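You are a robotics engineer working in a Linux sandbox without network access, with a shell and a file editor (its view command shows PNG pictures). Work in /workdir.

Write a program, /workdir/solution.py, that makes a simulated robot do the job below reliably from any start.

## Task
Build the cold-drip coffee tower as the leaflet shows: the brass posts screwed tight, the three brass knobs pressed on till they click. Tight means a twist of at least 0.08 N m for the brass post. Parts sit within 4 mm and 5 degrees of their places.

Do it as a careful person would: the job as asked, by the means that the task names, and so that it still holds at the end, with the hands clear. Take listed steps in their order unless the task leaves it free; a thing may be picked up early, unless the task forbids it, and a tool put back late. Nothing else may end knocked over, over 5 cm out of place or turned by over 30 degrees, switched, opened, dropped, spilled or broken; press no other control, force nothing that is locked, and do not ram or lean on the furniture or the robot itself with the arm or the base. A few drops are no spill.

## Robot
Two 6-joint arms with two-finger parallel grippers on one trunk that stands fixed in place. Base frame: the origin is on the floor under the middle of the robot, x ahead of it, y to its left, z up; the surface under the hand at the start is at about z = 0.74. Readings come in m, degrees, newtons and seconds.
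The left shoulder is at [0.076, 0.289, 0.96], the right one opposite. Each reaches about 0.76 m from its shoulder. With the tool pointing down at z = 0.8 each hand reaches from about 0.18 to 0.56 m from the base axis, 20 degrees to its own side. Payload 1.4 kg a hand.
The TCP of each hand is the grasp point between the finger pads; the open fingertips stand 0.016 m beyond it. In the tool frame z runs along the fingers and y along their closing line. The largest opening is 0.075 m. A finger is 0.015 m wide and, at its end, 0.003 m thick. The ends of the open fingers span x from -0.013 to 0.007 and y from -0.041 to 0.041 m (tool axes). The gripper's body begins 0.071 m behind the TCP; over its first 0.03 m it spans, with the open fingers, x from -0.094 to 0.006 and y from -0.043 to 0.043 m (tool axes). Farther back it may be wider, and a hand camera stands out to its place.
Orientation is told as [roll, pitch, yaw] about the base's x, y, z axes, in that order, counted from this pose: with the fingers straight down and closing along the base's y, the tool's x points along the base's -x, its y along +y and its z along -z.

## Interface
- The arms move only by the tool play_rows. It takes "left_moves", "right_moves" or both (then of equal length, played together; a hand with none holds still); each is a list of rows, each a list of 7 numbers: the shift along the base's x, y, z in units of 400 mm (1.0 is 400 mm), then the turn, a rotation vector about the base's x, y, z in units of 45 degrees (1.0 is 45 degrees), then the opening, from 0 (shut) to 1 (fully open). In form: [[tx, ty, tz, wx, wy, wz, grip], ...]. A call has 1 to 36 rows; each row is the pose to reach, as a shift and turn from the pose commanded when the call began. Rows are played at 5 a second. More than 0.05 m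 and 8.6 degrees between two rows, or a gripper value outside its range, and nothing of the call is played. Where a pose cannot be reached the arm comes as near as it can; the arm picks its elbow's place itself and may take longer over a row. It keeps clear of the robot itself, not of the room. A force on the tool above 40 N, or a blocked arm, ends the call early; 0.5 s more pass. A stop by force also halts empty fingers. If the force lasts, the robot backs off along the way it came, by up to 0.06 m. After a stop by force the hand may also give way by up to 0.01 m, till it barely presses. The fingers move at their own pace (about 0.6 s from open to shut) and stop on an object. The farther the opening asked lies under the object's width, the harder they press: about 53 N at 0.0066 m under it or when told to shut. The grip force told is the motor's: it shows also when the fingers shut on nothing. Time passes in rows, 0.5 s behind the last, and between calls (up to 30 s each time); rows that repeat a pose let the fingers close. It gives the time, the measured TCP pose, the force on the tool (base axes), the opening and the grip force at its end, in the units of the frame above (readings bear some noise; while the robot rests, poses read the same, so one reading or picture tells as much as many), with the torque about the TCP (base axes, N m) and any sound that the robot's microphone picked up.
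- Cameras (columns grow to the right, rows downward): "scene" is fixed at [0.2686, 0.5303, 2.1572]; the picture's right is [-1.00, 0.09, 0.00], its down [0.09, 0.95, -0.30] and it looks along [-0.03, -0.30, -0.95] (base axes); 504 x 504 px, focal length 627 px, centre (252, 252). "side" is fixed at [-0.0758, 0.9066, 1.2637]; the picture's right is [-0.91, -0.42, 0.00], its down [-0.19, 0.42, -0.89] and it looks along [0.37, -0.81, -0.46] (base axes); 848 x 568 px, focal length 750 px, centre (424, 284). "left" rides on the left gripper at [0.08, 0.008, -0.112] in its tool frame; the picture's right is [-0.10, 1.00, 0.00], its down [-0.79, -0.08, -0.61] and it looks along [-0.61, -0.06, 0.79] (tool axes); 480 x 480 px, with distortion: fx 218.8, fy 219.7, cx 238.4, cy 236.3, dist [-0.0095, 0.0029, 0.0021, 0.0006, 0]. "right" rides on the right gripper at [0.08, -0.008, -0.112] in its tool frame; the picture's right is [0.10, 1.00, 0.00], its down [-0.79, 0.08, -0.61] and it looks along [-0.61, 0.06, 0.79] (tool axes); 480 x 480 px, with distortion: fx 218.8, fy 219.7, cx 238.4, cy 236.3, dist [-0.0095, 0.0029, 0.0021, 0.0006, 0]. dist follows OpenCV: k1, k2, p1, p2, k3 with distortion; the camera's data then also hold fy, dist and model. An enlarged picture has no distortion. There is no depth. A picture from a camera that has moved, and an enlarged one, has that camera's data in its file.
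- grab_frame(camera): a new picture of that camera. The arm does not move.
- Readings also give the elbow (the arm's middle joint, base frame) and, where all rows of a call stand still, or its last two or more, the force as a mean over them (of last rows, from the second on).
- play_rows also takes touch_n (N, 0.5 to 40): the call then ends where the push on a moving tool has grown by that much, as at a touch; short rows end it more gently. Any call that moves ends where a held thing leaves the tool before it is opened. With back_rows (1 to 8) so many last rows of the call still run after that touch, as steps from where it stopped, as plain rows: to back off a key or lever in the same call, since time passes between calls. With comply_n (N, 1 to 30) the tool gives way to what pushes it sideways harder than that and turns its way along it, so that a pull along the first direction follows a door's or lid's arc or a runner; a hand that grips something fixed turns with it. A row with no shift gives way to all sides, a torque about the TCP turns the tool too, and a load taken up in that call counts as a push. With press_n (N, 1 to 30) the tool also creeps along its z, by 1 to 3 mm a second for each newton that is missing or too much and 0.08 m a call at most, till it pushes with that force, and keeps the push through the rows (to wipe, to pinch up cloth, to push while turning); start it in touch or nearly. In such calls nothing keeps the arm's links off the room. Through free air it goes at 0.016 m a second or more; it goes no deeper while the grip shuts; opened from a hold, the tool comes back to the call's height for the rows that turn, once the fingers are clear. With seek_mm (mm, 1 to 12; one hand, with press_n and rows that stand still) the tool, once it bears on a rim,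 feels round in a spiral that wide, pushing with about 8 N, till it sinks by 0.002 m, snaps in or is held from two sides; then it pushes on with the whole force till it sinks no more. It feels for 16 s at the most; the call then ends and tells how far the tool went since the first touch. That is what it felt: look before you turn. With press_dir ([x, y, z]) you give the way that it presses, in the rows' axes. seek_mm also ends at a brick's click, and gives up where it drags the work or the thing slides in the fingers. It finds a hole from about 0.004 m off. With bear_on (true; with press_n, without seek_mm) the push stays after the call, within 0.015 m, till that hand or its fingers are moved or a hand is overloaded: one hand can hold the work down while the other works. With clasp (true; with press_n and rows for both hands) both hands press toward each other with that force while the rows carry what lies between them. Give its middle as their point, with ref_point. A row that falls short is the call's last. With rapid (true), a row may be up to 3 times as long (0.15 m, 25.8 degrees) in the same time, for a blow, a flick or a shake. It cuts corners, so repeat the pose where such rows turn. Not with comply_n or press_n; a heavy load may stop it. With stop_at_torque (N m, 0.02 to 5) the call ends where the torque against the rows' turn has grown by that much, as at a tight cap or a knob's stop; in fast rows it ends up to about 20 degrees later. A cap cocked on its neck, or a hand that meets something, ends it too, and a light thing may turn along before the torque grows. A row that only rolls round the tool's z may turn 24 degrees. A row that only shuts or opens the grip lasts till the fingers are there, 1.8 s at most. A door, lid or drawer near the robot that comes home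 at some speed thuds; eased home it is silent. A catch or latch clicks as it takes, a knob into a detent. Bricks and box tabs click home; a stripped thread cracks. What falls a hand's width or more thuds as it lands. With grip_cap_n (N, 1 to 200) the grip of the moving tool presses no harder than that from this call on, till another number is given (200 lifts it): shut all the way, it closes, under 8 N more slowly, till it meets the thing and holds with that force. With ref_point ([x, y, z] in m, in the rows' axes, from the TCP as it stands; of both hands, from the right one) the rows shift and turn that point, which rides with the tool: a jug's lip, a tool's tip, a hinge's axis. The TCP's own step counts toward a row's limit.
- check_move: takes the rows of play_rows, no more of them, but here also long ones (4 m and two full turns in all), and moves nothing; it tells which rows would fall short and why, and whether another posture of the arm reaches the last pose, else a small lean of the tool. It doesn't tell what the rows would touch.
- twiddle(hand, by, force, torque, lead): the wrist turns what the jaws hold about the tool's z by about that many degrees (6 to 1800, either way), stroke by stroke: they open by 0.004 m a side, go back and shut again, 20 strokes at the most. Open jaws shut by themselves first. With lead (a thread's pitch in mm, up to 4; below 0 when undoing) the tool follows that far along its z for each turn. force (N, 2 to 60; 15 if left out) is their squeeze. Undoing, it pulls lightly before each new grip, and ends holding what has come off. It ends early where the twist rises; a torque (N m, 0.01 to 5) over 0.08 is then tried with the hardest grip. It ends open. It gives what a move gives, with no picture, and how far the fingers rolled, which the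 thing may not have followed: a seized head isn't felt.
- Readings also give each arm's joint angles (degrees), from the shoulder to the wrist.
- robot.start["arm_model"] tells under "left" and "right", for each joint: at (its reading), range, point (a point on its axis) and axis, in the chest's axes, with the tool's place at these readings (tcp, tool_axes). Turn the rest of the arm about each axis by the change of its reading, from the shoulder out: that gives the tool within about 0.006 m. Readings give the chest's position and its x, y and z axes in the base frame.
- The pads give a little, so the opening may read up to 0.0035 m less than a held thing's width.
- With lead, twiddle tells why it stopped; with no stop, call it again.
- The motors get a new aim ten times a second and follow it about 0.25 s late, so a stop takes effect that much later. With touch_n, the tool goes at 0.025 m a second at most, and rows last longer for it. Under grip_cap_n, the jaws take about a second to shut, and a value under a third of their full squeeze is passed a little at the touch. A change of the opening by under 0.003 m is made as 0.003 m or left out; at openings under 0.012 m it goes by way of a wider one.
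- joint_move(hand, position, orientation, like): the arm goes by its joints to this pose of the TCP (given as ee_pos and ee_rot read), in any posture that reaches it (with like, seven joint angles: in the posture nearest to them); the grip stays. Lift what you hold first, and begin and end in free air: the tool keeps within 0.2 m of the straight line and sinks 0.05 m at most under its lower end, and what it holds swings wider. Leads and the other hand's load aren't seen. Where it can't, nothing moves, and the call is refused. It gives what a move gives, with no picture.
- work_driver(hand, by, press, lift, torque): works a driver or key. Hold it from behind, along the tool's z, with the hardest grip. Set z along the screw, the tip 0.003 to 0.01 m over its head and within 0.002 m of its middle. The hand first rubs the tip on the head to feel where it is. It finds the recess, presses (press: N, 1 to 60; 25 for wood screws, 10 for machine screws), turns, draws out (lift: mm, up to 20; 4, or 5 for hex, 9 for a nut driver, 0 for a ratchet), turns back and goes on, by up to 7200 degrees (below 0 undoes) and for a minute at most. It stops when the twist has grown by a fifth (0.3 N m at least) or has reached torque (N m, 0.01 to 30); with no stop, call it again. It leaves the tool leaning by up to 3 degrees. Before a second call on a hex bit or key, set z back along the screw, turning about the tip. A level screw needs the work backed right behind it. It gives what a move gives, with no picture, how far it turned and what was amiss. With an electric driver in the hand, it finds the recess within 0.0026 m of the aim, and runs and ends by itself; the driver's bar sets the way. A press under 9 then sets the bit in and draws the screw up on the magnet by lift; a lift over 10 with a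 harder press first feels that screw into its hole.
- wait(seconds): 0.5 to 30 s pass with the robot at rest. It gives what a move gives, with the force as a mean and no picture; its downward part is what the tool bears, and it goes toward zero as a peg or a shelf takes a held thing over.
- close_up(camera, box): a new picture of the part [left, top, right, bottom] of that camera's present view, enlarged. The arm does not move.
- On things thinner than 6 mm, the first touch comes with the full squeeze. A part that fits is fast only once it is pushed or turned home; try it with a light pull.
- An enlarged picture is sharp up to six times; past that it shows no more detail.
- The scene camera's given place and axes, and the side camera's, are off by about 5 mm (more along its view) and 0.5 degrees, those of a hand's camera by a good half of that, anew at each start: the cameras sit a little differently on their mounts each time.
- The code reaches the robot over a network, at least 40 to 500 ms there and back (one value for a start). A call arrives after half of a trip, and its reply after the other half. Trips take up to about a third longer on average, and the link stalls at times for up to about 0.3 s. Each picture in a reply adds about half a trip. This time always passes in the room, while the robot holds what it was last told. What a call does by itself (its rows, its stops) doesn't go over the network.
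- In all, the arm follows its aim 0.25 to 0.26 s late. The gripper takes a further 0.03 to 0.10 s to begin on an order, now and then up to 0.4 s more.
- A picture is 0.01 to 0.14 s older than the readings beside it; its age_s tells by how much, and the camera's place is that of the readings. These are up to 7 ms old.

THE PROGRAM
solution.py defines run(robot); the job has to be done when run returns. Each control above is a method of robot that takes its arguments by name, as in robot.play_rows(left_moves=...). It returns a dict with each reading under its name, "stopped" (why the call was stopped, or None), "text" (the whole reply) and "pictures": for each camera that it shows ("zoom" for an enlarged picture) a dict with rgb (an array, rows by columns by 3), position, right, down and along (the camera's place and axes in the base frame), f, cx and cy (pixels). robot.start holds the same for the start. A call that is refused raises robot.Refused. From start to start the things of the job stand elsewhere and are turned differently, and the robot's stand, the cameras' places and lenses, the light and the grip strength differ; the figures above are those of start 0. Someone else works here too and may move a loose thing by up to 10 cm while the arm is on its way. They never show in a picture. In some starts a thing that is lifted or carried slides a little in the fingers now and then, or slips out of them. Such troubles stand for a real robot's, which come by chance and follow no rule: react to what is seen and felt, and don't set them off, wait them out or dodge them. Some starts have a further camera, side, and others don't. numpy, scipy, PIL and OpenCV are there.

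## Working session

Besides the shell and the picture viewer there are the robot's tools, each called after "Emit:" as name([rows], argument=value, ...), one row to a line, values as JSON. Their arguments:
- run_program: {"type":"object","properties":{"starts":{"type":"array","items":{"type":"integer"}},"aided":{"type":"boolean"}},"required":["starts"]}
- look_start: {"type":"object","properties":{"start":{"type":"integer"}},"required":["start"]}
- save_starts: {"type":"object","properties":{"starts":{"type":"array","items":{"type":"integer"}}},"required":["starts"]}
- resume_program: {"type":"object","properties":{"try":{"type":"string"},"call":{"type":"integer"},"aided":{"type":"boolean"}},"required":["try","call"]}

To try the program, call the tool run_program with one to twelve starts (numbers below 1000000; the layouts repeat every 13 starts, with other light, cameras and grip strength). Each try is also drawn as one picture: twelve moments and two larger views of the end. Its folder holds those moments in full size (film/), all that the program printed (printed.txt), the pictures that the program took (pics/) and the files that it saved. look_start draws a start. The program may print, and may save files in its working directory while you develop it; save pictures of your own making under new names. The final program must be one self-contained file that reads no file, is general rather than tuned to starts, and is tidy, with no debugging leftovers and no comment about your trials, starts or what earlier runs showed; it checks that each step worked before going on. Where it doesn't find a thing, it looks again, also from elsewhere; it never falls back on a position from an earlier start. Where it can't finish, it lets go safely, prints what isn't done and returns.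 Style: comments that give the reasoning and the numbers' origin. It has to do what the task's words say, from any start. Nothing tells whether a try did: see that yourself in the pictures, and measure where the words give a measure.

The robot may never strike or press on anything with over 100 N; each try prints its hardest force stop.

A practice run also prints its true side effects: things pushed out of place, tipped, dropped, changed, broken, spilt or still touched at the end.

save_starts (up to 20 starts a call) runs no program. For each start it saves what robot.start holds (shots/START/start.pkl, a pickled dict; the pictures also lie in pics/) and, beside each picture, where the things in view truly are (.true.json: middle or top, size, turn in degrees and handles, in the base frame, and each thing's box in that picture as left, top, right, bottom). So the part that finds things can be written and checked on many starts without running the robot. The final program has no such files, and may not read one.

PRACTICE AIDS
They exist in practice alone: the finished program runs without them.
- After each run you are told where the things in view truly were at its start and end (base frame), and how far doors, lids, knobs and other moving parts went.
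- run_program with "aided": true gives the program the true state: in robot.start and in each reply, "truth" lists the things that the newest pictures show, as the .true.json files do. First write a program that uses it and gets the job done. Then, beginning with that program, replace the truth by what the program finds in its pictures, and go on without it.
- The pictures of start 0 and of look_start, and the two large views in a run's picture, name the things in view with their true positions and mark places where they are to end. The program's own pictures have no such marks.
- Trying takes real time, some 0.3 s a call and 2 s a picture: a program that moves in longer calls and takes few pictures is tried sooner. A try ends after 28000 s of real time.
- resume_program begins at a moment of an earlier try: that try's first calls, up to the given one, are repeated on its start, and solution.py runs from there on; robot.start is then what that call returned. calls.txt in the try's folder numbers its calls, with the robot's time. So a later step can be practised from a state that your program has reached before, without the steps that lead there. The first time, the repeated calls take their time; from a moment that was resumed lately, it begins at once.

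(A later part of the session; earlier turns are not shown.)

```bash
cd /workdir && cat src/a_geom.py src/b_shapes.py
```

```text
from copy import copy
from itertools import combinations, product

import cv2
import numpy as np
from numpy.linalg import inv, norm
from scipy.linalg import block_diag
from scipy.optimize import least_squares
from scipy.spatial import ConvexHull
from scipy.spatial.transform import Rotation

MM = 0.001
DEG = np.pi / 180
UP = np.array([0.0, 0.0, 1.0])
DOWN = np.diag([-1.0, 1.0, -1.0])  # tool axes at roll = pitch = yaw = 0
YAWS, CORNER_TURNS = DEG * np.arange(0, 360, 10), DEG * np.arange(0, 360, 120)
TABLE = 0.74  # given; the hands' calibration absorbs what is left over


class Trouble(Exception):
    """A step did not work out."""


class Lost(Trouble):
    """A part is not where it should be."""


class TowerLost(Lost):
    """The tower is not where it should be."""


# --------------------------------------------------------------------- poses
# Poses are 4 x 4 matrices; most helpers also take whole arrays of them.

def rot(vector):
    vector = np.asarray(vector, float)
    if vector.ndim == 1:
        return cv2.Rodrigues(vector)[0]
    return Rotation.from_rotvec(np.nan_to_num(vector).reshape(-1, 3)).as_matrix().reshape(*vector.shape, 3)


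def rotvec(matrix):
    return Rotation.from_matrix(matrix).as_rotvec()


def pose(position=(0, 0, 0), rotation=np.eye(3)):
    T = np.zeros(np.broadcast_shapes(np.shape(position)[:-1], rotation.shape[:-2]) + (4, 4))
    T[..., :3, :3], T[..., :3, 3], T[..., 3, 3] = rotation, position, 1
    return T


def upright(position=(0, 0, 0), yaw=0.0):
    return pose(position, rot(np.multiply.outer(yaw, UP)))


def apply(T, points):
    points = np.asarray(points, float)
    return points @ T[..., :3, :3].swapaxes(-1, -2) + (T[..., :3, 3] if points.ndim == 1 else T[..., None, :3, 3])


def nudge(d):
    """The pose for a shift d[:3] and a turn d[3:]."""
    return pose(d[..., :3], rot(d[..., 3:]))


def offset(A, B):
    """Shift and turn from A to B in A's axes: B = A @ nudge(offset(A, B))."""
    D = inv(A) @ B
    return np.r_[D[:3, 3], rotvec(D[:3, :3])]


def raised(T, dz):
    return pose(np.multiply.outer(dz, UP)) @ T


def turned(T, centre, yaw):
    """T turned about the plumb line through `centre`."""
    return upright(centre, yaw) @ pose(-centre) @ T


def yaw_of(T):
    return np.arctan2(T[1, 0] - T[0, 1], T[0, 0] + T[1, 1])


def lean_of(T):
    return np.arccos(np.clip(T[..., 2, 2], -1, 1))


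def tumbled(T):
    return lean_of(T) > 45 * DEG


def levelled(T, z=None):
    return upright((T[0, 3], T[1, 3], T[2, 3] if z is None else z), yaw_of(T))


def wrap(angle, period=2 * np.pi):
    return (angle + period / 2) % period - period / 2


def heading(yaw):
    return np.stack([np.cos(yaw), np.sin(yaw), 0 * yaw], -1)


def tool_pose(position, yaw, tilt):
    """Fingers pointing down and, by `tilt`, toward `yaw`; they close level."""
    return upright(position, yaw) @ pose(rotation=rot(np.multiply.outer(tilt, (0, -1, 0))) @ DOWN)


def unit(v):
    return v / (norm(v, axis=-1, keepdims=True) + 1e-12)


def apart(A, B):
    """Level distance between two poses."""
    return norm(A[:2, 3] - B[:2, 3])


def cross(a, b):
    return a[..., [1, 2, 0]] * b[..., [2, 0, 1]] - a[..., [2, 0, 1]] * b[..., [1, 2, 0]]

# -------------------------------------------------------------------- shapes
# All sizes are in mm and were measured on enlarged pictures of the kit.  A
# shape's origin is the middle of its underside.

CORNERS = 60 * MM * np.array([heading(a * DEG) for a in (0, 120, 240)])
BASE_TOP, BRASS_BODY, BLACK_BODY, SHELF = 18 * MM, 90 * MM, 72 * MM, 10 * MM
RACK_TOP = 14 * MM


def circle(r, z, count):
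    """Points of a level circle and their tangents."""
    a = (np.arange(count) + 0.5) * 2 * np.pi / count
    c, s = np.cos(a), np.sin(a)
    return np.c_[r * c, r * s, np.full(count, z)], np.c_[-s, c, 0 * a]


def segment(a, b, count):
    t = (np.arange(count)[:, None] + 0.5) / count
    return a + (b - a) * t, np.tile(unit(b - a), (count, 1))


def triangle(r):
    """Outline and outward normals of a plate whose corners have radius r."""
    points, normals = [], []
    for k in range(3):
        arc = np.array([heading((120 * k + a) * DEG) for a in np.linspace(-55, 55, 12)])
        side = np.tile(heading((120 * k + 60) * DEG), (30, 1))
        points += [CORNERS[k] + r * arc, segment(CORNERS[k], CORNERS[(k + 1) % 3], 30)[0] + r * side]
        normals += [arc, side]
    return np.vstack(points), np.vstack(normals)


def solid(points):
    """The bounding planes of a convex body."""
    return np.unique(ConvexHull(points).equations.round(7), axis=0)


class Shape:
    """The edges a thing shows in a picture and the solids that hide edges."""

    def __init__(self):
        self.lines, self.walls, self.plates, self.solids = [], [], [], []

    def rim(self, r, z, weight=1.0, at=(0, 0, 0)):
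        points, tangents = circle(r * MM, z * MM, int(np.clip(3 * r, 16, 72)))
        self.lines.append((points + at, tangents, weight))
        return self

    def wall(self, r0, z0, r1, z1, weight=1.0, at=(0, 0, 0), opaque=True):
        """A cylinder or cone; its outline depends on where it is seen from."""
        r0, z0, r1, z1 = MM * np.array([r0, z0, r1, z1])
        if weight:
            self.walls.append((np.array(at, float), r0, z0, r1, z1, weight))
        if opaque:
            self.solids.append(solid(np.vstack([circle(r0, z0, 16)[0], circle(r1, z1, 16)[0]]) + at))
        return self

    def plate(self, r, thickness, bevel, foot):
        """A triangular plate; `foot` weighs its lower edge, which a shadow may blur."""
        points, normals = triangle((r - bevel) * MM)
        low, high = bevel * MM, (thickness - bevel) * MM
        self.plates.append((points, normals, low, high, bevel * MM, foot))
        core = triangle((r - bevel / 2) * MM)[0][::3]
        self.solids.append(solid(np.vstack([core + low / 2 * UP, core + (high + low / 2) * UP])))
        return self

    def add(self, other, at):
        """Take in another shape, shifted to `at`."""
        self.lines += [(p + at, d, w) for p, d, w in other.lines]
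        self.walls += [(w[0] + at, *w[1:]) for w in other.walls]
        self.plates += [(p[0] + at, *p[1:]) for p in other.plates]
        self.solids += [np.c_[s[:, :3], s[:, 3] - s[:, :3] @ at] for s in other.solids]
        return self

    def edges(self, eye):
        """Points, tangents and weights of all edges as seen from `eye`."""
        found = [(p, d, np.full(len(p), w)) for p, d, w in self.lines]
        for at, r0, z0, r1, z1, weight in self.walls:
            e = eye - at
            cos = (r0 + (r1 - r0) / (z1 - z0) * (e[2] - z0)) / (np.hypot(e[0], e[1]) + 1e-9)
            for sign in (-1, 1) if abs(cos) < 0.98 else ():
                out = heading(np.arctan2(e[1], e[0]) + sign * np.arccos(cos))
                p, d = segment(at + r0 * out + z0 * UP, at + r1 * out + z1 * UP,
                               max(2, int((z1 - z0) / (2 * MM) + 0.25)))
                found.append((p, d, np.full(len(p), weight)))
        for points, normals, low, high, bevel, foot in self.plates:
            tangents = np.c_[-normals[:, 1], normals[:, 0], normals[:, 2]]
            for z, sign, weight in ((high, 1, 1.0), (low, -1, foot)):
                sight = eye - points - z * UP
                out, up = unit(np.c_[(sight * normals).sum(1), sight[:, 2]]).T
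                grazing = normals * abs(up)[:, None] + sign * abs(out)[:, None] * UP
                keep = sign * out * up < 0
                found.append(((points + z * UP + bevel * grazing)[keep], tangents[keep],
                              np.full(keep.sum(), weight)))
        return [np.concatenate(column) for column in zip(*found)]


def base_shape(studs=(0, 1, 2)):
    shape = Shape().plate(21.85, 18, 2, foot=0.05).rim(33.57, 22.95).rim(30, 22.95)
    for k in studs:
        shape.wall(2.95, 19, 2.95, 27, 2, at=CORNERS[k]).rim(1.9, 29, 0.3, at=CORNERS[k])
    return shape


def shelf_shape(hole):
    shape = Shape().plate(15, 10, 0.1, foot=0.3).rim(hole, 10)
    for corner in CORNERS:
        shape.rim(3.55, 10, at=corner)
    return shape


def post_shape(body, pin):
    return (Shape().wall(7.41, 0, 7.41, body).rim(7.46, 0).rim(7.5, body)
            .wall(2.96, body, 2.96, body + pin - 2).wall(2.96, body + pin - 2, 1.7, body + pin)
            .rim(1.7, body + pin, 0.3))


def knob_shape():
    return (Shape().rim(8.95, 0).wall(8.88, 0, 8.88, 13.7).wall(8.88, 13.7, 7.5, 17.1).wall(7.5, 17.1, 4, 19.6)
            .rim(7.5, 17.1, 0.5).rim(4, 19.6, 0.5))


def carafe_shape():
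    shape = Shape().wall(29, 2, 29, 46, 0.7, opaque=False).rim(28.5, 0.5, 0.3)
    return shape.wall(26.8, 50.3, 22.5, 63.3, 1.5).rim(26.8, 50.3).rim(22.5, 63.3).rim(22.9, 69, 0.5)


def cup_shape():
    shape = Shape().wall(28, 18, 28, 48, opaque=False).rim(28, 48).rim(26, 48, 0.5)
    shape.wall(25.6, 20, 25.6, 36, 0.5).rim(25.6, 36).rim(28, 18, 0.5)
    return shape.wall(22, 2, 22, 18, 0.5).rim(21, 0, 0.3)


def screen_shape():
    shape = Shape().wall(23.6, 0, 23.6, 2, 0).rim(23.6, 2).wall(4, 2, 4, 11, 0.5)
    return shape.wall(6.5, 11, 6.5, 20.5).rim(6.2, 20.7, 0.5).rim(6.5, 11, 0.5)


def tank_shape():
    shape = Shape().wall(29, 18, 29, 78, opaque=False).rim(29, 78).rim(27, 78, 0.5)
    return shape.rim(29, 18, 0.5).wall(17.2, 3, 17.2, 18, 0.5).rim(17.2, 3, 0.3)


def lid_shape():
    shape = Shape().wall(29, 7, 29, 11.6).rim(29, 7, 0.5).rim(28.7, 11.9).wall(24, 0, 26, 7, 0.3)
    return shape.rim(24, 0, 0.2).wall(6, 12, 6, 20, 0).wall(9, 20, 9, 29.3, 0.5).rim(8.7, 29.7, 0.5)


class Kind:
    """A kind of part: its shape, the cylinder round it, the colour that level rings
    (r, z) on it show, and the leans at which its axis may rest when it has tumbled."""

    def __init__(self, name, shape, radius, height, colour, rings, count=1, leans=()):
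        self.name, self.shape, self.count, self.colour = name, shape, count, colour
        self.radius, self.height, self.leans = radius * MM, height * MM, DEG * np.array(leans)
        self.centre = pose(self.height / 2 * UP)
        self.hull = np.vstack([np.zeros(3), *(line[0] for line in shape.lines)])
        self.probes = np.vstack([circle(r * MM, z * MM, 16 // len(rings))[0] for r, z in rings])
        self.floor = TABLE + RACK_TOP * ("post" in name)  # what it stands on at the start
        self.plate = bool(shape.plates)
        self.period = 120 * DEG * self.plate  # the turn after which it looks the same
        self.bulk = Shape().wall(radius, 0, radius, height, 0) if name in ("carafe", "cup", "tank") else shape

    def resting(self, lean):
        """Its pose with its centre over the origin, its axis leaning toward x and its lowest point at 0."""
        T = pose(rotation=rot((0, lean, 0))) @ inv(self.centre)
        return raised(T, -apply(T, self.hull)[:, 2].min())

    def tumbles(self, yaws):
        """The poses other than upright in which it may rest, turned by these yaws."""
        return [upright(yaw=yaw) @ self.resting(lean)
                for lean in self.leans for yaw in (yaws if lean < np.pi else yaws[:1])]

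    def extent(self, T):
        """How far it reaches from its centre, about, as seen from above."""
        return max(self.radius, self.height / 2 * np.sin(lean_of(T)))


# Colours as logarithms against the table's: brightness, red over green and
# green over blue; each with its spread under different lights.
DARK_WOOD, PALE_WOOD = ((-0.6, 0.08, -0.02), (0.3, 0.09, 0.18)), ((0.13, -0.04, 0), (0.2, 0.06, 0.1))
BRASS, BLACK = ((-0.45, 0.15, 1.3), (0.5, 0.15, 0.55)), ((-1.5, 0, 0.1), (0.55, 0.2, 0.35))
COFFEE, LEATHER = ((-1.03, 0.11, 0), (0.25, 0.1, 0.18)), ((-0.35, 0.05, 0.14), (0.22, 0.12, 0.2))
STEEL, BLUE = ((0.1, -0.22, -0.3), (0.45, 0.08, 0.12)), ((-0.49, -0.46, -0.36), (0.35, 0.18, 0.22))
BARE = (0, 0, 0), (0.4, 0.07, 0.12)

# The plainest to tell come first; what they cover is not searched again.
KIT = {kind.name: kind for kind in (
    Kind("base", base_shape(), 82, 29, DARK_WOOD, [(40, 18), (20, 18)]),
    Kind("dark shelf", shelf_shape(23), 75, 10, DARK_WOOD, [(36, 10)]),
    Kind("pale shelf", shelf_shape(18), 75, 10, PALE_WOOD, [(32, 10)]),
    Kind("tank", tank_shape(), 29, 78, BLUE, [(18, 35), (18, 60)], leans=(90, 180)),
    Kind("cup", cup_shape(), 28, 48, COFFEE, [(13, 36)], leans=(90, 180)),
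    Kind("lid", lid_shape(), 29, 30, DARK_WOOD, [(19, 12)], leans=(138,)),
    Kind("screen", screen_shape(), 24, 21, STEEL, [(16, 2)], leans=(132,)),
    Kind("brass post", post_shape(89.9, 22), 7.5, 112, BRASS, [(3, z) for z in (15, 38, 60, 82)], 3, (90,)),
    Kind("black post", post_shape(71.9, 18), 7.5, 90, BLACK, [(3, z) for z in (12, 30, 48, 65)], 3, (90,)),
    Kind("carafe", carafe_shape(), 29, 69, LEATHER, [(24.5, 56)], leans=(90, 180)),
    Kind("knob", knob_shape(), 9, 20, BRASS, [(4, 7), (4, 13)], 3, (90,)))}

# A finger in tool axes, as its camera shows it: at each z, the x of the pad's
# far edge and the finger's thickness.  The near edge runs at x = 6.2.
FINGER = MM * np.array([(14.2, -5.75, 2.3), (6.2, -13.5, 4.0), (-6.8, -22.9, 6.0),
                        (-18.8, -30.3, 9.8), (-30.8, -38.0, 15.1), (-48.0, -58.0, 24.0), (-60.0, -94.0, 31.0)])


def finger_shape(width):
    shape = Shape()
    z, far, thick = FINGER[:-1].T
    for side in (-1, 1):
        inner = np.c_[far, np.full(len(z), side * width / 2), z]
        outer = np.c_[np.full(len(z), 6.2 * MM), side * (width / 2 + thick), z]
        tip = np.array([(4.5 * MM, side * (width / 2 + y * MM), 17.2 * MM) for y in (0.5, 2.5)])
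        for line in (inner, outer):
            shape.lines += [(*segment(a, b, 5), 1.0) for a, b in zip(line[:4], line[1:5])]
        shape.lines.append((*segment(*tip, 3), 3.0))
        across = np.array([0, 1, 0])
        shape.solids.append(solid(np.vstack([tip, inner, outer, inner + (outer - inner) * across,
                                             outer + (inner - outer) * across])))
    body = [(x, y, z) for x in (-0.094, 0.008) for y in (-0.07, 0.07) for z in (-0.2, -0.052)]
    shape.solids.append(solid(np.array(body)))
    return shape
```

```bash
cd /workdir && cat src/c_vision.py src/c_vsurvey.py
```

```text
# -------------------------------------------------------------------- vision

def hidden(points, eye, solids, margin):
    """Which points lie behind one of the solids, grown by `margin`."""
    covered = np.zeros(len(points), bool)
    for planes in solids:
        height = points @ planes[:, :3].T + planes[:, 3] - margin
        rate = (eye - points) @ planes[:, :3].T
        t = -height / np.where(abs(rate) < 1e-12, 1e-12, rate)
        covered |= np.where(rate < 0, t, 0).max(1) < np.where(rate >= 0, t, 1).min(1)
    return covered


def sectors(normals):
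    return np.rint(np.arctan2(normals[:, 1], normals[:, 0]) * 8 / np.pi).astype(int) % 8


class Fit:
    """A shape's pose in camera axes, the share of its edges (0 to 1) that the picture
    bears out, how firmly the picture fixes the pose, and the leeway that is left."""

    def __init__(self, T, leeway, score=0.0, information=np.zeros((6, 6))):
        self.T, self.score, self.information = T, score, information
        self.leeway = np.linalg.cholesky(inv(information + inv(leeway @ leeway.T)))


class View:
    """A picture, with the means to lay a shape's edges over it."""

    def __init__(self, picture):
        self.rgb = cv2.GaussianBlur(picture["rgb"], (0, 0), 0.8)
        self.size = np.array(self.rgb.shape[1::-1])
        self.focal = np.array([picture["f"], picture.get("fy", picture["f"])])
        self.centre = np.array([picture["cx"], picture["cy"]]) - 0.5  # to array indices
        self.distortion = picture.get("dist")
        axes = np.c_[picture["right"], picture["down"], picture["along"]]
        self.told = pose(picture["position"], Rotation.from_matrix(axes).as_matrix())
        self.pose = self.told
        self.cover = []  # (shape, its pose in camera axes) of what stands in the way
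        self.known_strengths = {}

    def pixels(self, points):
        u = points[..., :2] / np.maximum(points[..., 2:], 1e-3)
        if self.distortion is not None:
            k1, k2, p1, p2 = self.distortion[:4]
            x, y = u[..., 0], u[..., 1]
            r2 = np.minimum(x * x + y * y, 4)
            u = u * (1 + k1 * r2 + k2 * r2 * r2)[..., None] + np.stack(
                [2 * p1 * x * y + p2 * (r2 + 2 * x * x), p1 * (r2 + 2 * y * y) + 2 * p2 * x * y], -1)
        return u * self.focal + self.centre

    def contains(self, u):
        return ((u > 3) & (u < self.size - 4)).all(-1)

    def colours(self, u):
        u = u.astype(np.float32)
        return np.float32(cv2.remap(self.rgb, u[..., 0], u[..., 1], cv2.INTER_LINEAR, borderMode=cv2.BORDER_REPLICATE))

    def uncovered(self, points, cover=()):
        """Which points (camera axes) are in the picture and in plain sight."""
        free = self.contains(self.pixels(points)) & (points[:, 2] > 0.02)
        for shape, T in [*self.cover, *cover]:
            free &= ~hidden(apply(inv(T), points), inv(T)[:3, 3], shape.solids, 0.8 * MM)
        return free

    def edges(self, shape, T, cover=()):
        """The visible edge points, their weights, pixels and image normals."""
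        eye = inv(T)[:3, 3]
        points, tangents, weights = shape.edges(eye)
        keep = self.uncovered(apply(T, points), cover) & ~hidden(points, eye, shape.solids, -0.3 * MM)
        points, tangents = points[keep], tangents[keep]
        u = self.pixels(apply(T, points))
        along = unit(self.pixels(apply(T, points + 1e-4 * tangents)) - u)
        return points, weights[keep], u, along[:, ::-1] * (-1, 1)

    def nearest_edges(self, u, normals, span):
        """Per point, the strongest near colour step along its normal: (pixels off, strength)."""
        reach = int(min(2 * span.max(), 40)) + 3
        steps = np.arange(-reach, reach + 1)
        line = u[:, None] + steps[None, :, None] * normals[:, None]
        along = (normals[:, ::-1] * (1, -1))[:, None]
        colour = sum(self.colours(line + k * along) for k in (-2, 0, 2)) / 3
        change = colour[:, 2:] - colour[:, :-2]
        grey = change.mean(-1, keepdims=True)
        # Hue counts double: shadows change only the brightness.
        size = np.sqrt(grey[..., 0] ** 2 + 4 * ((change - grey) ** 2).mean(-1))
        before, here, after = size[:, :-2], size[:, 1:-1], size[:, 2:]
        contrast = here / (colour[:, 2:-2].mean(-1) + 40)
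        strength = np.where((here >= before) & (here > after), contrast / (contrast + 0.08), 0)
        place = steps[2:-2] + np.clip(0.5 * (before - after) / np.minimum(before - 2 * here + after, -1e-6),
                                      -0.5, 0.5)
        best = np.arange(len(u)), (strength * np.exp(-0.5 * (place / span[:, None]) ** 2)).argmax(1)
        return place[best], strength[best]

    def refine(self, shape, T, leeway, cover=(), spans=(3, 2, 1, 0.6, 0.4), prior=None):
        """Draw the shape onto the picture's edges, searching `spans` mm round by
        round.  The columns of `leeway` are its likely departures from `prior`."""
        prior = T if prior is None else prior
        # Blur and shading make things look a fraction of a pixel stouter or thinner.  This
        # swell is a seventh unknown; else a thin post would seem millimetres nearer or farther.
        doubt = 0.04 * MM + 0.25 * abs(T[2, 3]) / self.focal[0]
        stiffness, swell = block_diag(inv(leeway @ leeway.T), doubt ** -2), 0.0
        for span in spans:
            points, weights, u, normals = self.edges(shape, T, cover)
            if len(points) < 12:
                return Fit(T, leeway)
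            outward = unit(points * (1, 1, 0))

            def across(T, swell):
                """How far each edge point lies along its normal."""
                return ((self.pixels(apply(T, points + swell * outward)) - u) * normals).sum(1)
            scale = self.focal[0] * MM / apply(T, points)[:, 2]  # pixels per mm
            span = np.maximum(span * scale, 1.5)
            place, strength = self.nearest_edges(u, normals, span)
            slope = np.stack([across(T @ nudge(d[:6]), d[6]) for d in 1e-5 * np.eye(7)], 1) / 1e-5
            # An edge is good to 0.15 mm and 0.4 pixels; four neighbours count as one.
            trust = weights * strength ** 2 / (4 * ((0.15 * scale) ** 2 + 0.4 ** 2))
            for _ in range(4):
                error = place - across(T, swell)
                w = trust / (1 + (2 * error / span) ** 2) ** 2
                information = slope.T @ (slope * w[:, None])
                step = np.linalg.solve(information + stiffness,
                                       slope.T @ (w * error) - stiffness @ np.r_[offset(prior, T), swell])
                T, swell = T @ nudge(step[:6]), np.clip(swell + step[6], -0.4 * MM, 0.4 * MM)
        shared = information[:6, 6]
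        information = information[:6, :6] - np.outer(shared, shared) / (information + stiffness)[6, 6]
        support = strength * np.exp(-0.5 * (error / np.maximum(0.3 * scale, 1)) ** 2)
        return Fit(T, leeway, np.average(support, weights=weights), information)

    def strengths(self, stride):
        """Per sector of direction, how much of an edge (0 to 1) each pixel is."""
        if stride not in self.known_strengths:
            image = cv2.GaussianBlur(np.log(self.rgb + np.float32(30)), (0, 0), 0.6 * stride)
            image = 2 * image - image.mean(-1, keepdims=True)
            dx, dy = (cv2.Sobel(image, -1, *order) * stride / 8 for order in ((1, 0), (0, 1)))
            angles = np.arange(8, dtype=np.float32)[:, None, None] * np.float32(np.pi / 8)
            xx, xy, yy = ((a * b).mean(-1) for a, b in ((dx, dx), (dx, dy), (dy, dy)))
            size = np.sqrt(abs(xx * np.cos(angles) ** 2 + xy * np.sin(2 * angles) + yy * np.sin(angles) ** 2))
            across = np.maximum(size - np.roll(size, 4, axis=0), 0)
            self.known_strengths[stride] = across / (across + 0.03)
        return self.known_strengths[stride]

    def sweep(self, shape, T, reach, cover=(), count=1):
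        """Slide the shape's edges over the picture by up to `reach` m.  Gives,
        for the best matches, the turn of the camera that brings it there."""
        points, weights, u, normals = self.edges(shape, T, cover)
        if len(points) < 12:
            return []
        middle = apply(T, points).mean(0)
        scale = self.focal[0] / middle[2]
        stride = max(1, int(0.6 * MM * scale))
        reach = int(reach * scale / stride + 1) * stride
        sector = sectors(normals)
        votes = np.zeros((2 * reach // stride + 1,) * 2, np.float32)
        for k, strength in enumerate(self.strengths(stride)):
            strength = np.pad(strength, reach)
            for (x, y), w in zip(np.rint(u[sector == k]).astype(int), weights[sector == k]):
                votes += w * strength[y:y + 2 * reach + 1:stride, x:x + 2 * reach + 1:stride]
        turns = []
        for _ in range(count):
            y, x = np.unravel_index(votes.argmax(), votes.shape)
            cv2.circle(votes, (int(x), int(y)), max(2, int(2 * MM * scale / stride)), 0, -1)
            ray = middle / middle[2]
            moved = ray + np.r_[(np.array([x, y]) * stride - reach) / self.focal, 0]
            turns.append(pose(rotation=rot(np.cross(unit(ray), unit(moved)))))
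        return turns

    def find(self, shape, T, reach, leeway, cover=(), count=3):
        """The best fit within about `reach` m, across the line of sight, of T.  Where
        several look much alike, the one that strains the leeway least wins."""
        starts, points = [T], self.edges(shape, T, cover)[0]
        for turn in self.sweep(shape, T, reach, cover, count):
            # Of all ways to get there, take the likeliest under the leeway.
            middle = points.mean(0)
            u = self.pixels(apply(T, middle))
            slope = np.stack([self.pixels(apply(T @ nudge(d), middle)) - u for d in 1e-5 * leeway.T], 1)
            step = np.linalg.pinv(slope / 1e-5) @ (self.pixels(apply(turn @ T, middle)) - u)
            starts.append(T @ nudge(leeway @ step))
        fits = [self.refine(shape, start, leeway, cover, prior=T) for start in starts]
        return max(fits, key=lambda fit: fit.score - 0.008 * norm(inv(leeway) @ offset(T, fit.T)) ** 2)


def frame(view, points):
    """The square of the view round points in camera axes; enlarging is sharp up to six times."""
    u = np.clip(view.pixels(points), 0, view.size)
    half = np.clip(np.ptp(u, axis=0).max() / 2, view.size.min() / 12, view.size.min() / 2)
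    middle = np.clip((u.min(0) + u.max(0)) / 2, half, view.size - half)
    return np.r_[middle - half, middle + half].astype(int).tolist()


# -------------------------------------------------------------------- search

PATCH, STEP = 0.16, 2 * MM  # the table is searched patch by patch, in such steps
PATCHES = np.array([(x, y, TABLE) for x in 0.22 + PATCH * np.arange(4) for y in PATCH * np.arange(-3.5, 4)])


def tints(rgb, reference=(0, 0, 0)):
    """Brightness, red over green and green over blue, as logarithms."""
    r, g, b = np.moveaxis(np.log(rgb + np.float32(10)), -1, 0)
    return np.stack([g, r - g, g - b], -1) - np.float32(reference)


def likeness(tint, colour):
    middle, spread = np.float32(colour)
    return np.exp(-0.5 * (((tint - middle) / spread) ** 2).sum(-1))


def table_tint(views):
    """The usual tint of wood in the middle of the table."""
    grid = np.mgrid[0.25:0.55:0.01, -0.35:0.35:0.01, TABLE:1].reshape(3, -1).T
    samples = []
    for view in views:
        points = apply(inv(view.pose), grid)
        samples.append(tints(view.colours(view.pixels(points)[None])[0])[view.uncovered(points)])
    samples = np.vstack(samples)
    wood = samples[(samples[:, 1] > 0.05) & (samples[:, 2] > 0.08)]
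    return np.median(wood, axis=0) if len(wood) else np.zeros(3)


def surroundings(kind, T):
    """Points of the table round a part."""
    x, y, _ = (T @ kind.centre)[:3, 3]
    return circle(kind.extent(T) + 15 * MM, TABLE if tumbled(T) else T[2, 3], 16)[0] + (x, y, 0)


def leeway_of(kind, reach, height=2 * MM, lean=0.25 * DEG, turn=3 * DEG, T=np.eye(4)):
    """How far a part may be from T, where it is expected; a turn counts only if it shows."""
    spreads = [reach, reach, height, lean, lean, turn if kind.period or abs(T[2, 2]) < 0.9 else 1e-4]
    return block_diag(T[:3, :3].T, T[:3, :3].T) * spreads


def match_of(kind, tint, fallen):
    """How well tints suit a kind.  A fallen one may show its colour only through glass, or not at all."""
    match = likeness(tint, kind.colour)
    return np.maximum(match, 0.3 * (1 - likeness(tint, BARE))) if fallen and kind.name in ("carafe", "cup") else match


def hints(view, kind, T, match, bare):
    """Likely places (vote, pose) of a kind in the patch round T.  Each edge and
    colour probe maps the patch into the picture by a homography."""
    count = int(PATCH / STEP) + 5
    world = inv(view.pose)
    lens = np.r_[np.c_[np.diag(view.focal), view.centre], [UP]]
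    corner = -STEP * (count // 2) * np.array([1, 1, 0])

    def seen(image, point):
        H = lens @ np.c_[STEP * world[:3, :2], apply(world, corner + point)]
        return cv2.warpPerspective(image, H, (count, count), flags=cv2.INTER_LINEAR | cv2.WARP_INVERSE_MAP)

    colour, around = (np.mean([seen(image, p) for p in probes], axis=0)
                      for image, probes in ((match, apply(T, kind.probes)), (bare, surroundings(kind, T))))
    votes = colour * np.minimum(around / 0.3, 1)
    if votes.max() < 0.03:
        return []
    shape, eye = kind.shape, apply(inv(T), view.pose[:3, 3])
    points, tangents, weights = shape.edges(eye)
    # Of a plate only the round middle counts here: its turn is not known yet.
    keep = ~hidden(points, eye, shape.solids, -0.3 * MM) & (np.hypot(*points.T[:2]) < 36 * MM)
    keep = np.flatnonzero(keep)[::1 + keep.sum() // 70]
    u, ahead = (view.pixels(apply(world @ T, (points + step * tangents)[keep])) for step in (0, 1e-4))
    strengths = view.strengths(max(2, round(1.5 * MM * view.focal[0] / norm(view.pose[:3, 3] - T[:3, 3]))))
    edge = sum(w * seen(strengths[k], p) for p, w, k in
               zip(apply(T, points[keep]), weights[keep], sectors((ahead - u)[:, ::-1] * (-1, 1))))
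    votes = (votes * edge / weights[keep].sum()).astype(np.float32)
    rows, columns = np.nonzero((votes == cv2.dilate(votes, np.ones((13, 13)))) & (votes > 0.03))
    return [(votes[r, c], pose(corner + STEP * np.array([c, r, 0])) @ T) for r, c in zip(rows, columns)]


def examine(view, kind, T, table):
    """Fit a kind at a hint: (merit, true pose)."""
    turns = np.arange(0, kind.period + DEG, 6 * DEG)
    leeway = leeway_of(kind, 4 * MM, turn=5 * DEG, T=T)
    starts = [inv(view.pose) @ T @ upright(yaw=turn) for turn in turns]
    rough = max((view.refine(kind.shape, S, leeway, spans=(3,)) for S in starts), key=lambda fit: fit.score)
    fit = view.refine(kind.shape, rough.T, leeway)
    found = view.pose @ fit.T
    own, round_it = (tints(view.colours(view.pixels(apply(inv(view.pose), probes))[None])[0], table)
                     for probes in (apply(found, kind.probes), surroundings(kind, T)))
    usual = 0.25 if kind.name == "carafe" else 0.55  # half of its collar is seen through glass
    colour, around = match_of(kind, own, tumbled(T)).mean() / usual, likeness(round_it, BARE).mean() / 0.3
    rest = pose(rotation=T[:3, :3])
    return fit.score * min(colour, 1) * min(around, 1), levelled(found @ inv(rest), T[2, 3]) @ rest


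def vacant(view, kind, T, taken):
    """Whether a part at T would be clear of those `taken` (kind, pose), on the table and in the picture."""
    if any(apart(T @ kind.centre, at @ other.centre) < 0.7 * (kind.radius + other.radius) + 0.012
           for other, at in taken):
        return False
    cover = [(other.bulk, inv(view.pose) @ at) for other, at in taken]
    return view.uncovered(apply(inv(view.pose) @ T, kind.probes), cover).mean() > 0.4


def choose(trials, wanted, taken, least):
    """The best trials that do not contradict each other, as (kind, pose)."""
    found = []
    for merit, T, kind, view in sorted(trials, key=lambda trial: -trial[0]):
        lacking = wanted[kind] - sum(other is kind for other, _ in found)
        if merit > least and lacking and vacant(view, kind, T, taken + found):
            found.append((kind, T))
    return found


def near(kind, A, B):
    return apart(A @ kind.centre, B @ kind.centre) < 0.015


def detect(sights, wanted, taken, fallen=()):
    """Try the wanted kinds {kind: how many} in one camera's sights (enlarged picture, its
    patches), those `fallen` also in all other poses.  Gives trials: (merit, pose, kind, picture)."""
    table, trials = table_tint([view for view, _ in sights]), []
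    places = {(kind, down): [] for down in (False, True) for kind in wanted if kind in fallen or not down}
    for view, patches in sights:
        tint = tints(view.rgb, table)
        bare = likeness(tint, BARE)
        for (kind, down), found in places.items():
            match = match_of(kind, tint, down)
            for patch, rest in product(patches, kind.tumbles(YAWS) if down else [pose((kind.floor - TABLE) * UP)]):
                found += [(*hint, view) for hint in hints(view, kind, pose(patch) @ rest, match, bare)]
        view.known_strengths.clear()  # they take much memory
    for (kind, down), found in places.items():
        sure, best = taken + choose(trials, wanted, taken, 0.58), []
        for _, T, view in sorted(found, key=lambda place: -place[0])[:600 if down else 80]:
            if len(best) == (16 if down else 2 + 3 * wanted[kind]):
                break
            if sum(near(kind, T, other) for other, _ in best) < 4 and vacant(view, kind, T, sure):
                best.append((T, view))
        trials += [(*examine(view, kind, T, table), kind, view) for T, view in best]
    return trials


def weigh(cameras, wanted, taken, fallen, vain):
    """All cameras' trials.  A place gains by what other cameras saw there, and loses by
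    each `vain` visit to it.  The hands, which see more nearly, count more than the scene camera."""
    lists = [[(merit * (1 if view.cover else 0.8), T, kind, view)
              for merit, T, kind, view in detect(sights, wanted, taken, fallen)] for sights in cameras if sights]

    def there(kind, T, entries):
        return [entry for entry in entries if entry[2] is kind and near(kind, entry[1], T)]
    return [((merit + 0.4 * sum(max([t[0] for t in there(kind, T, others)], default=0)
                                for others in lists if others is not own)) * 0.6 ** len(there(kind, T, vain)),
             T, kind, view) for own in lists for merit, T, kind, view in own]
```

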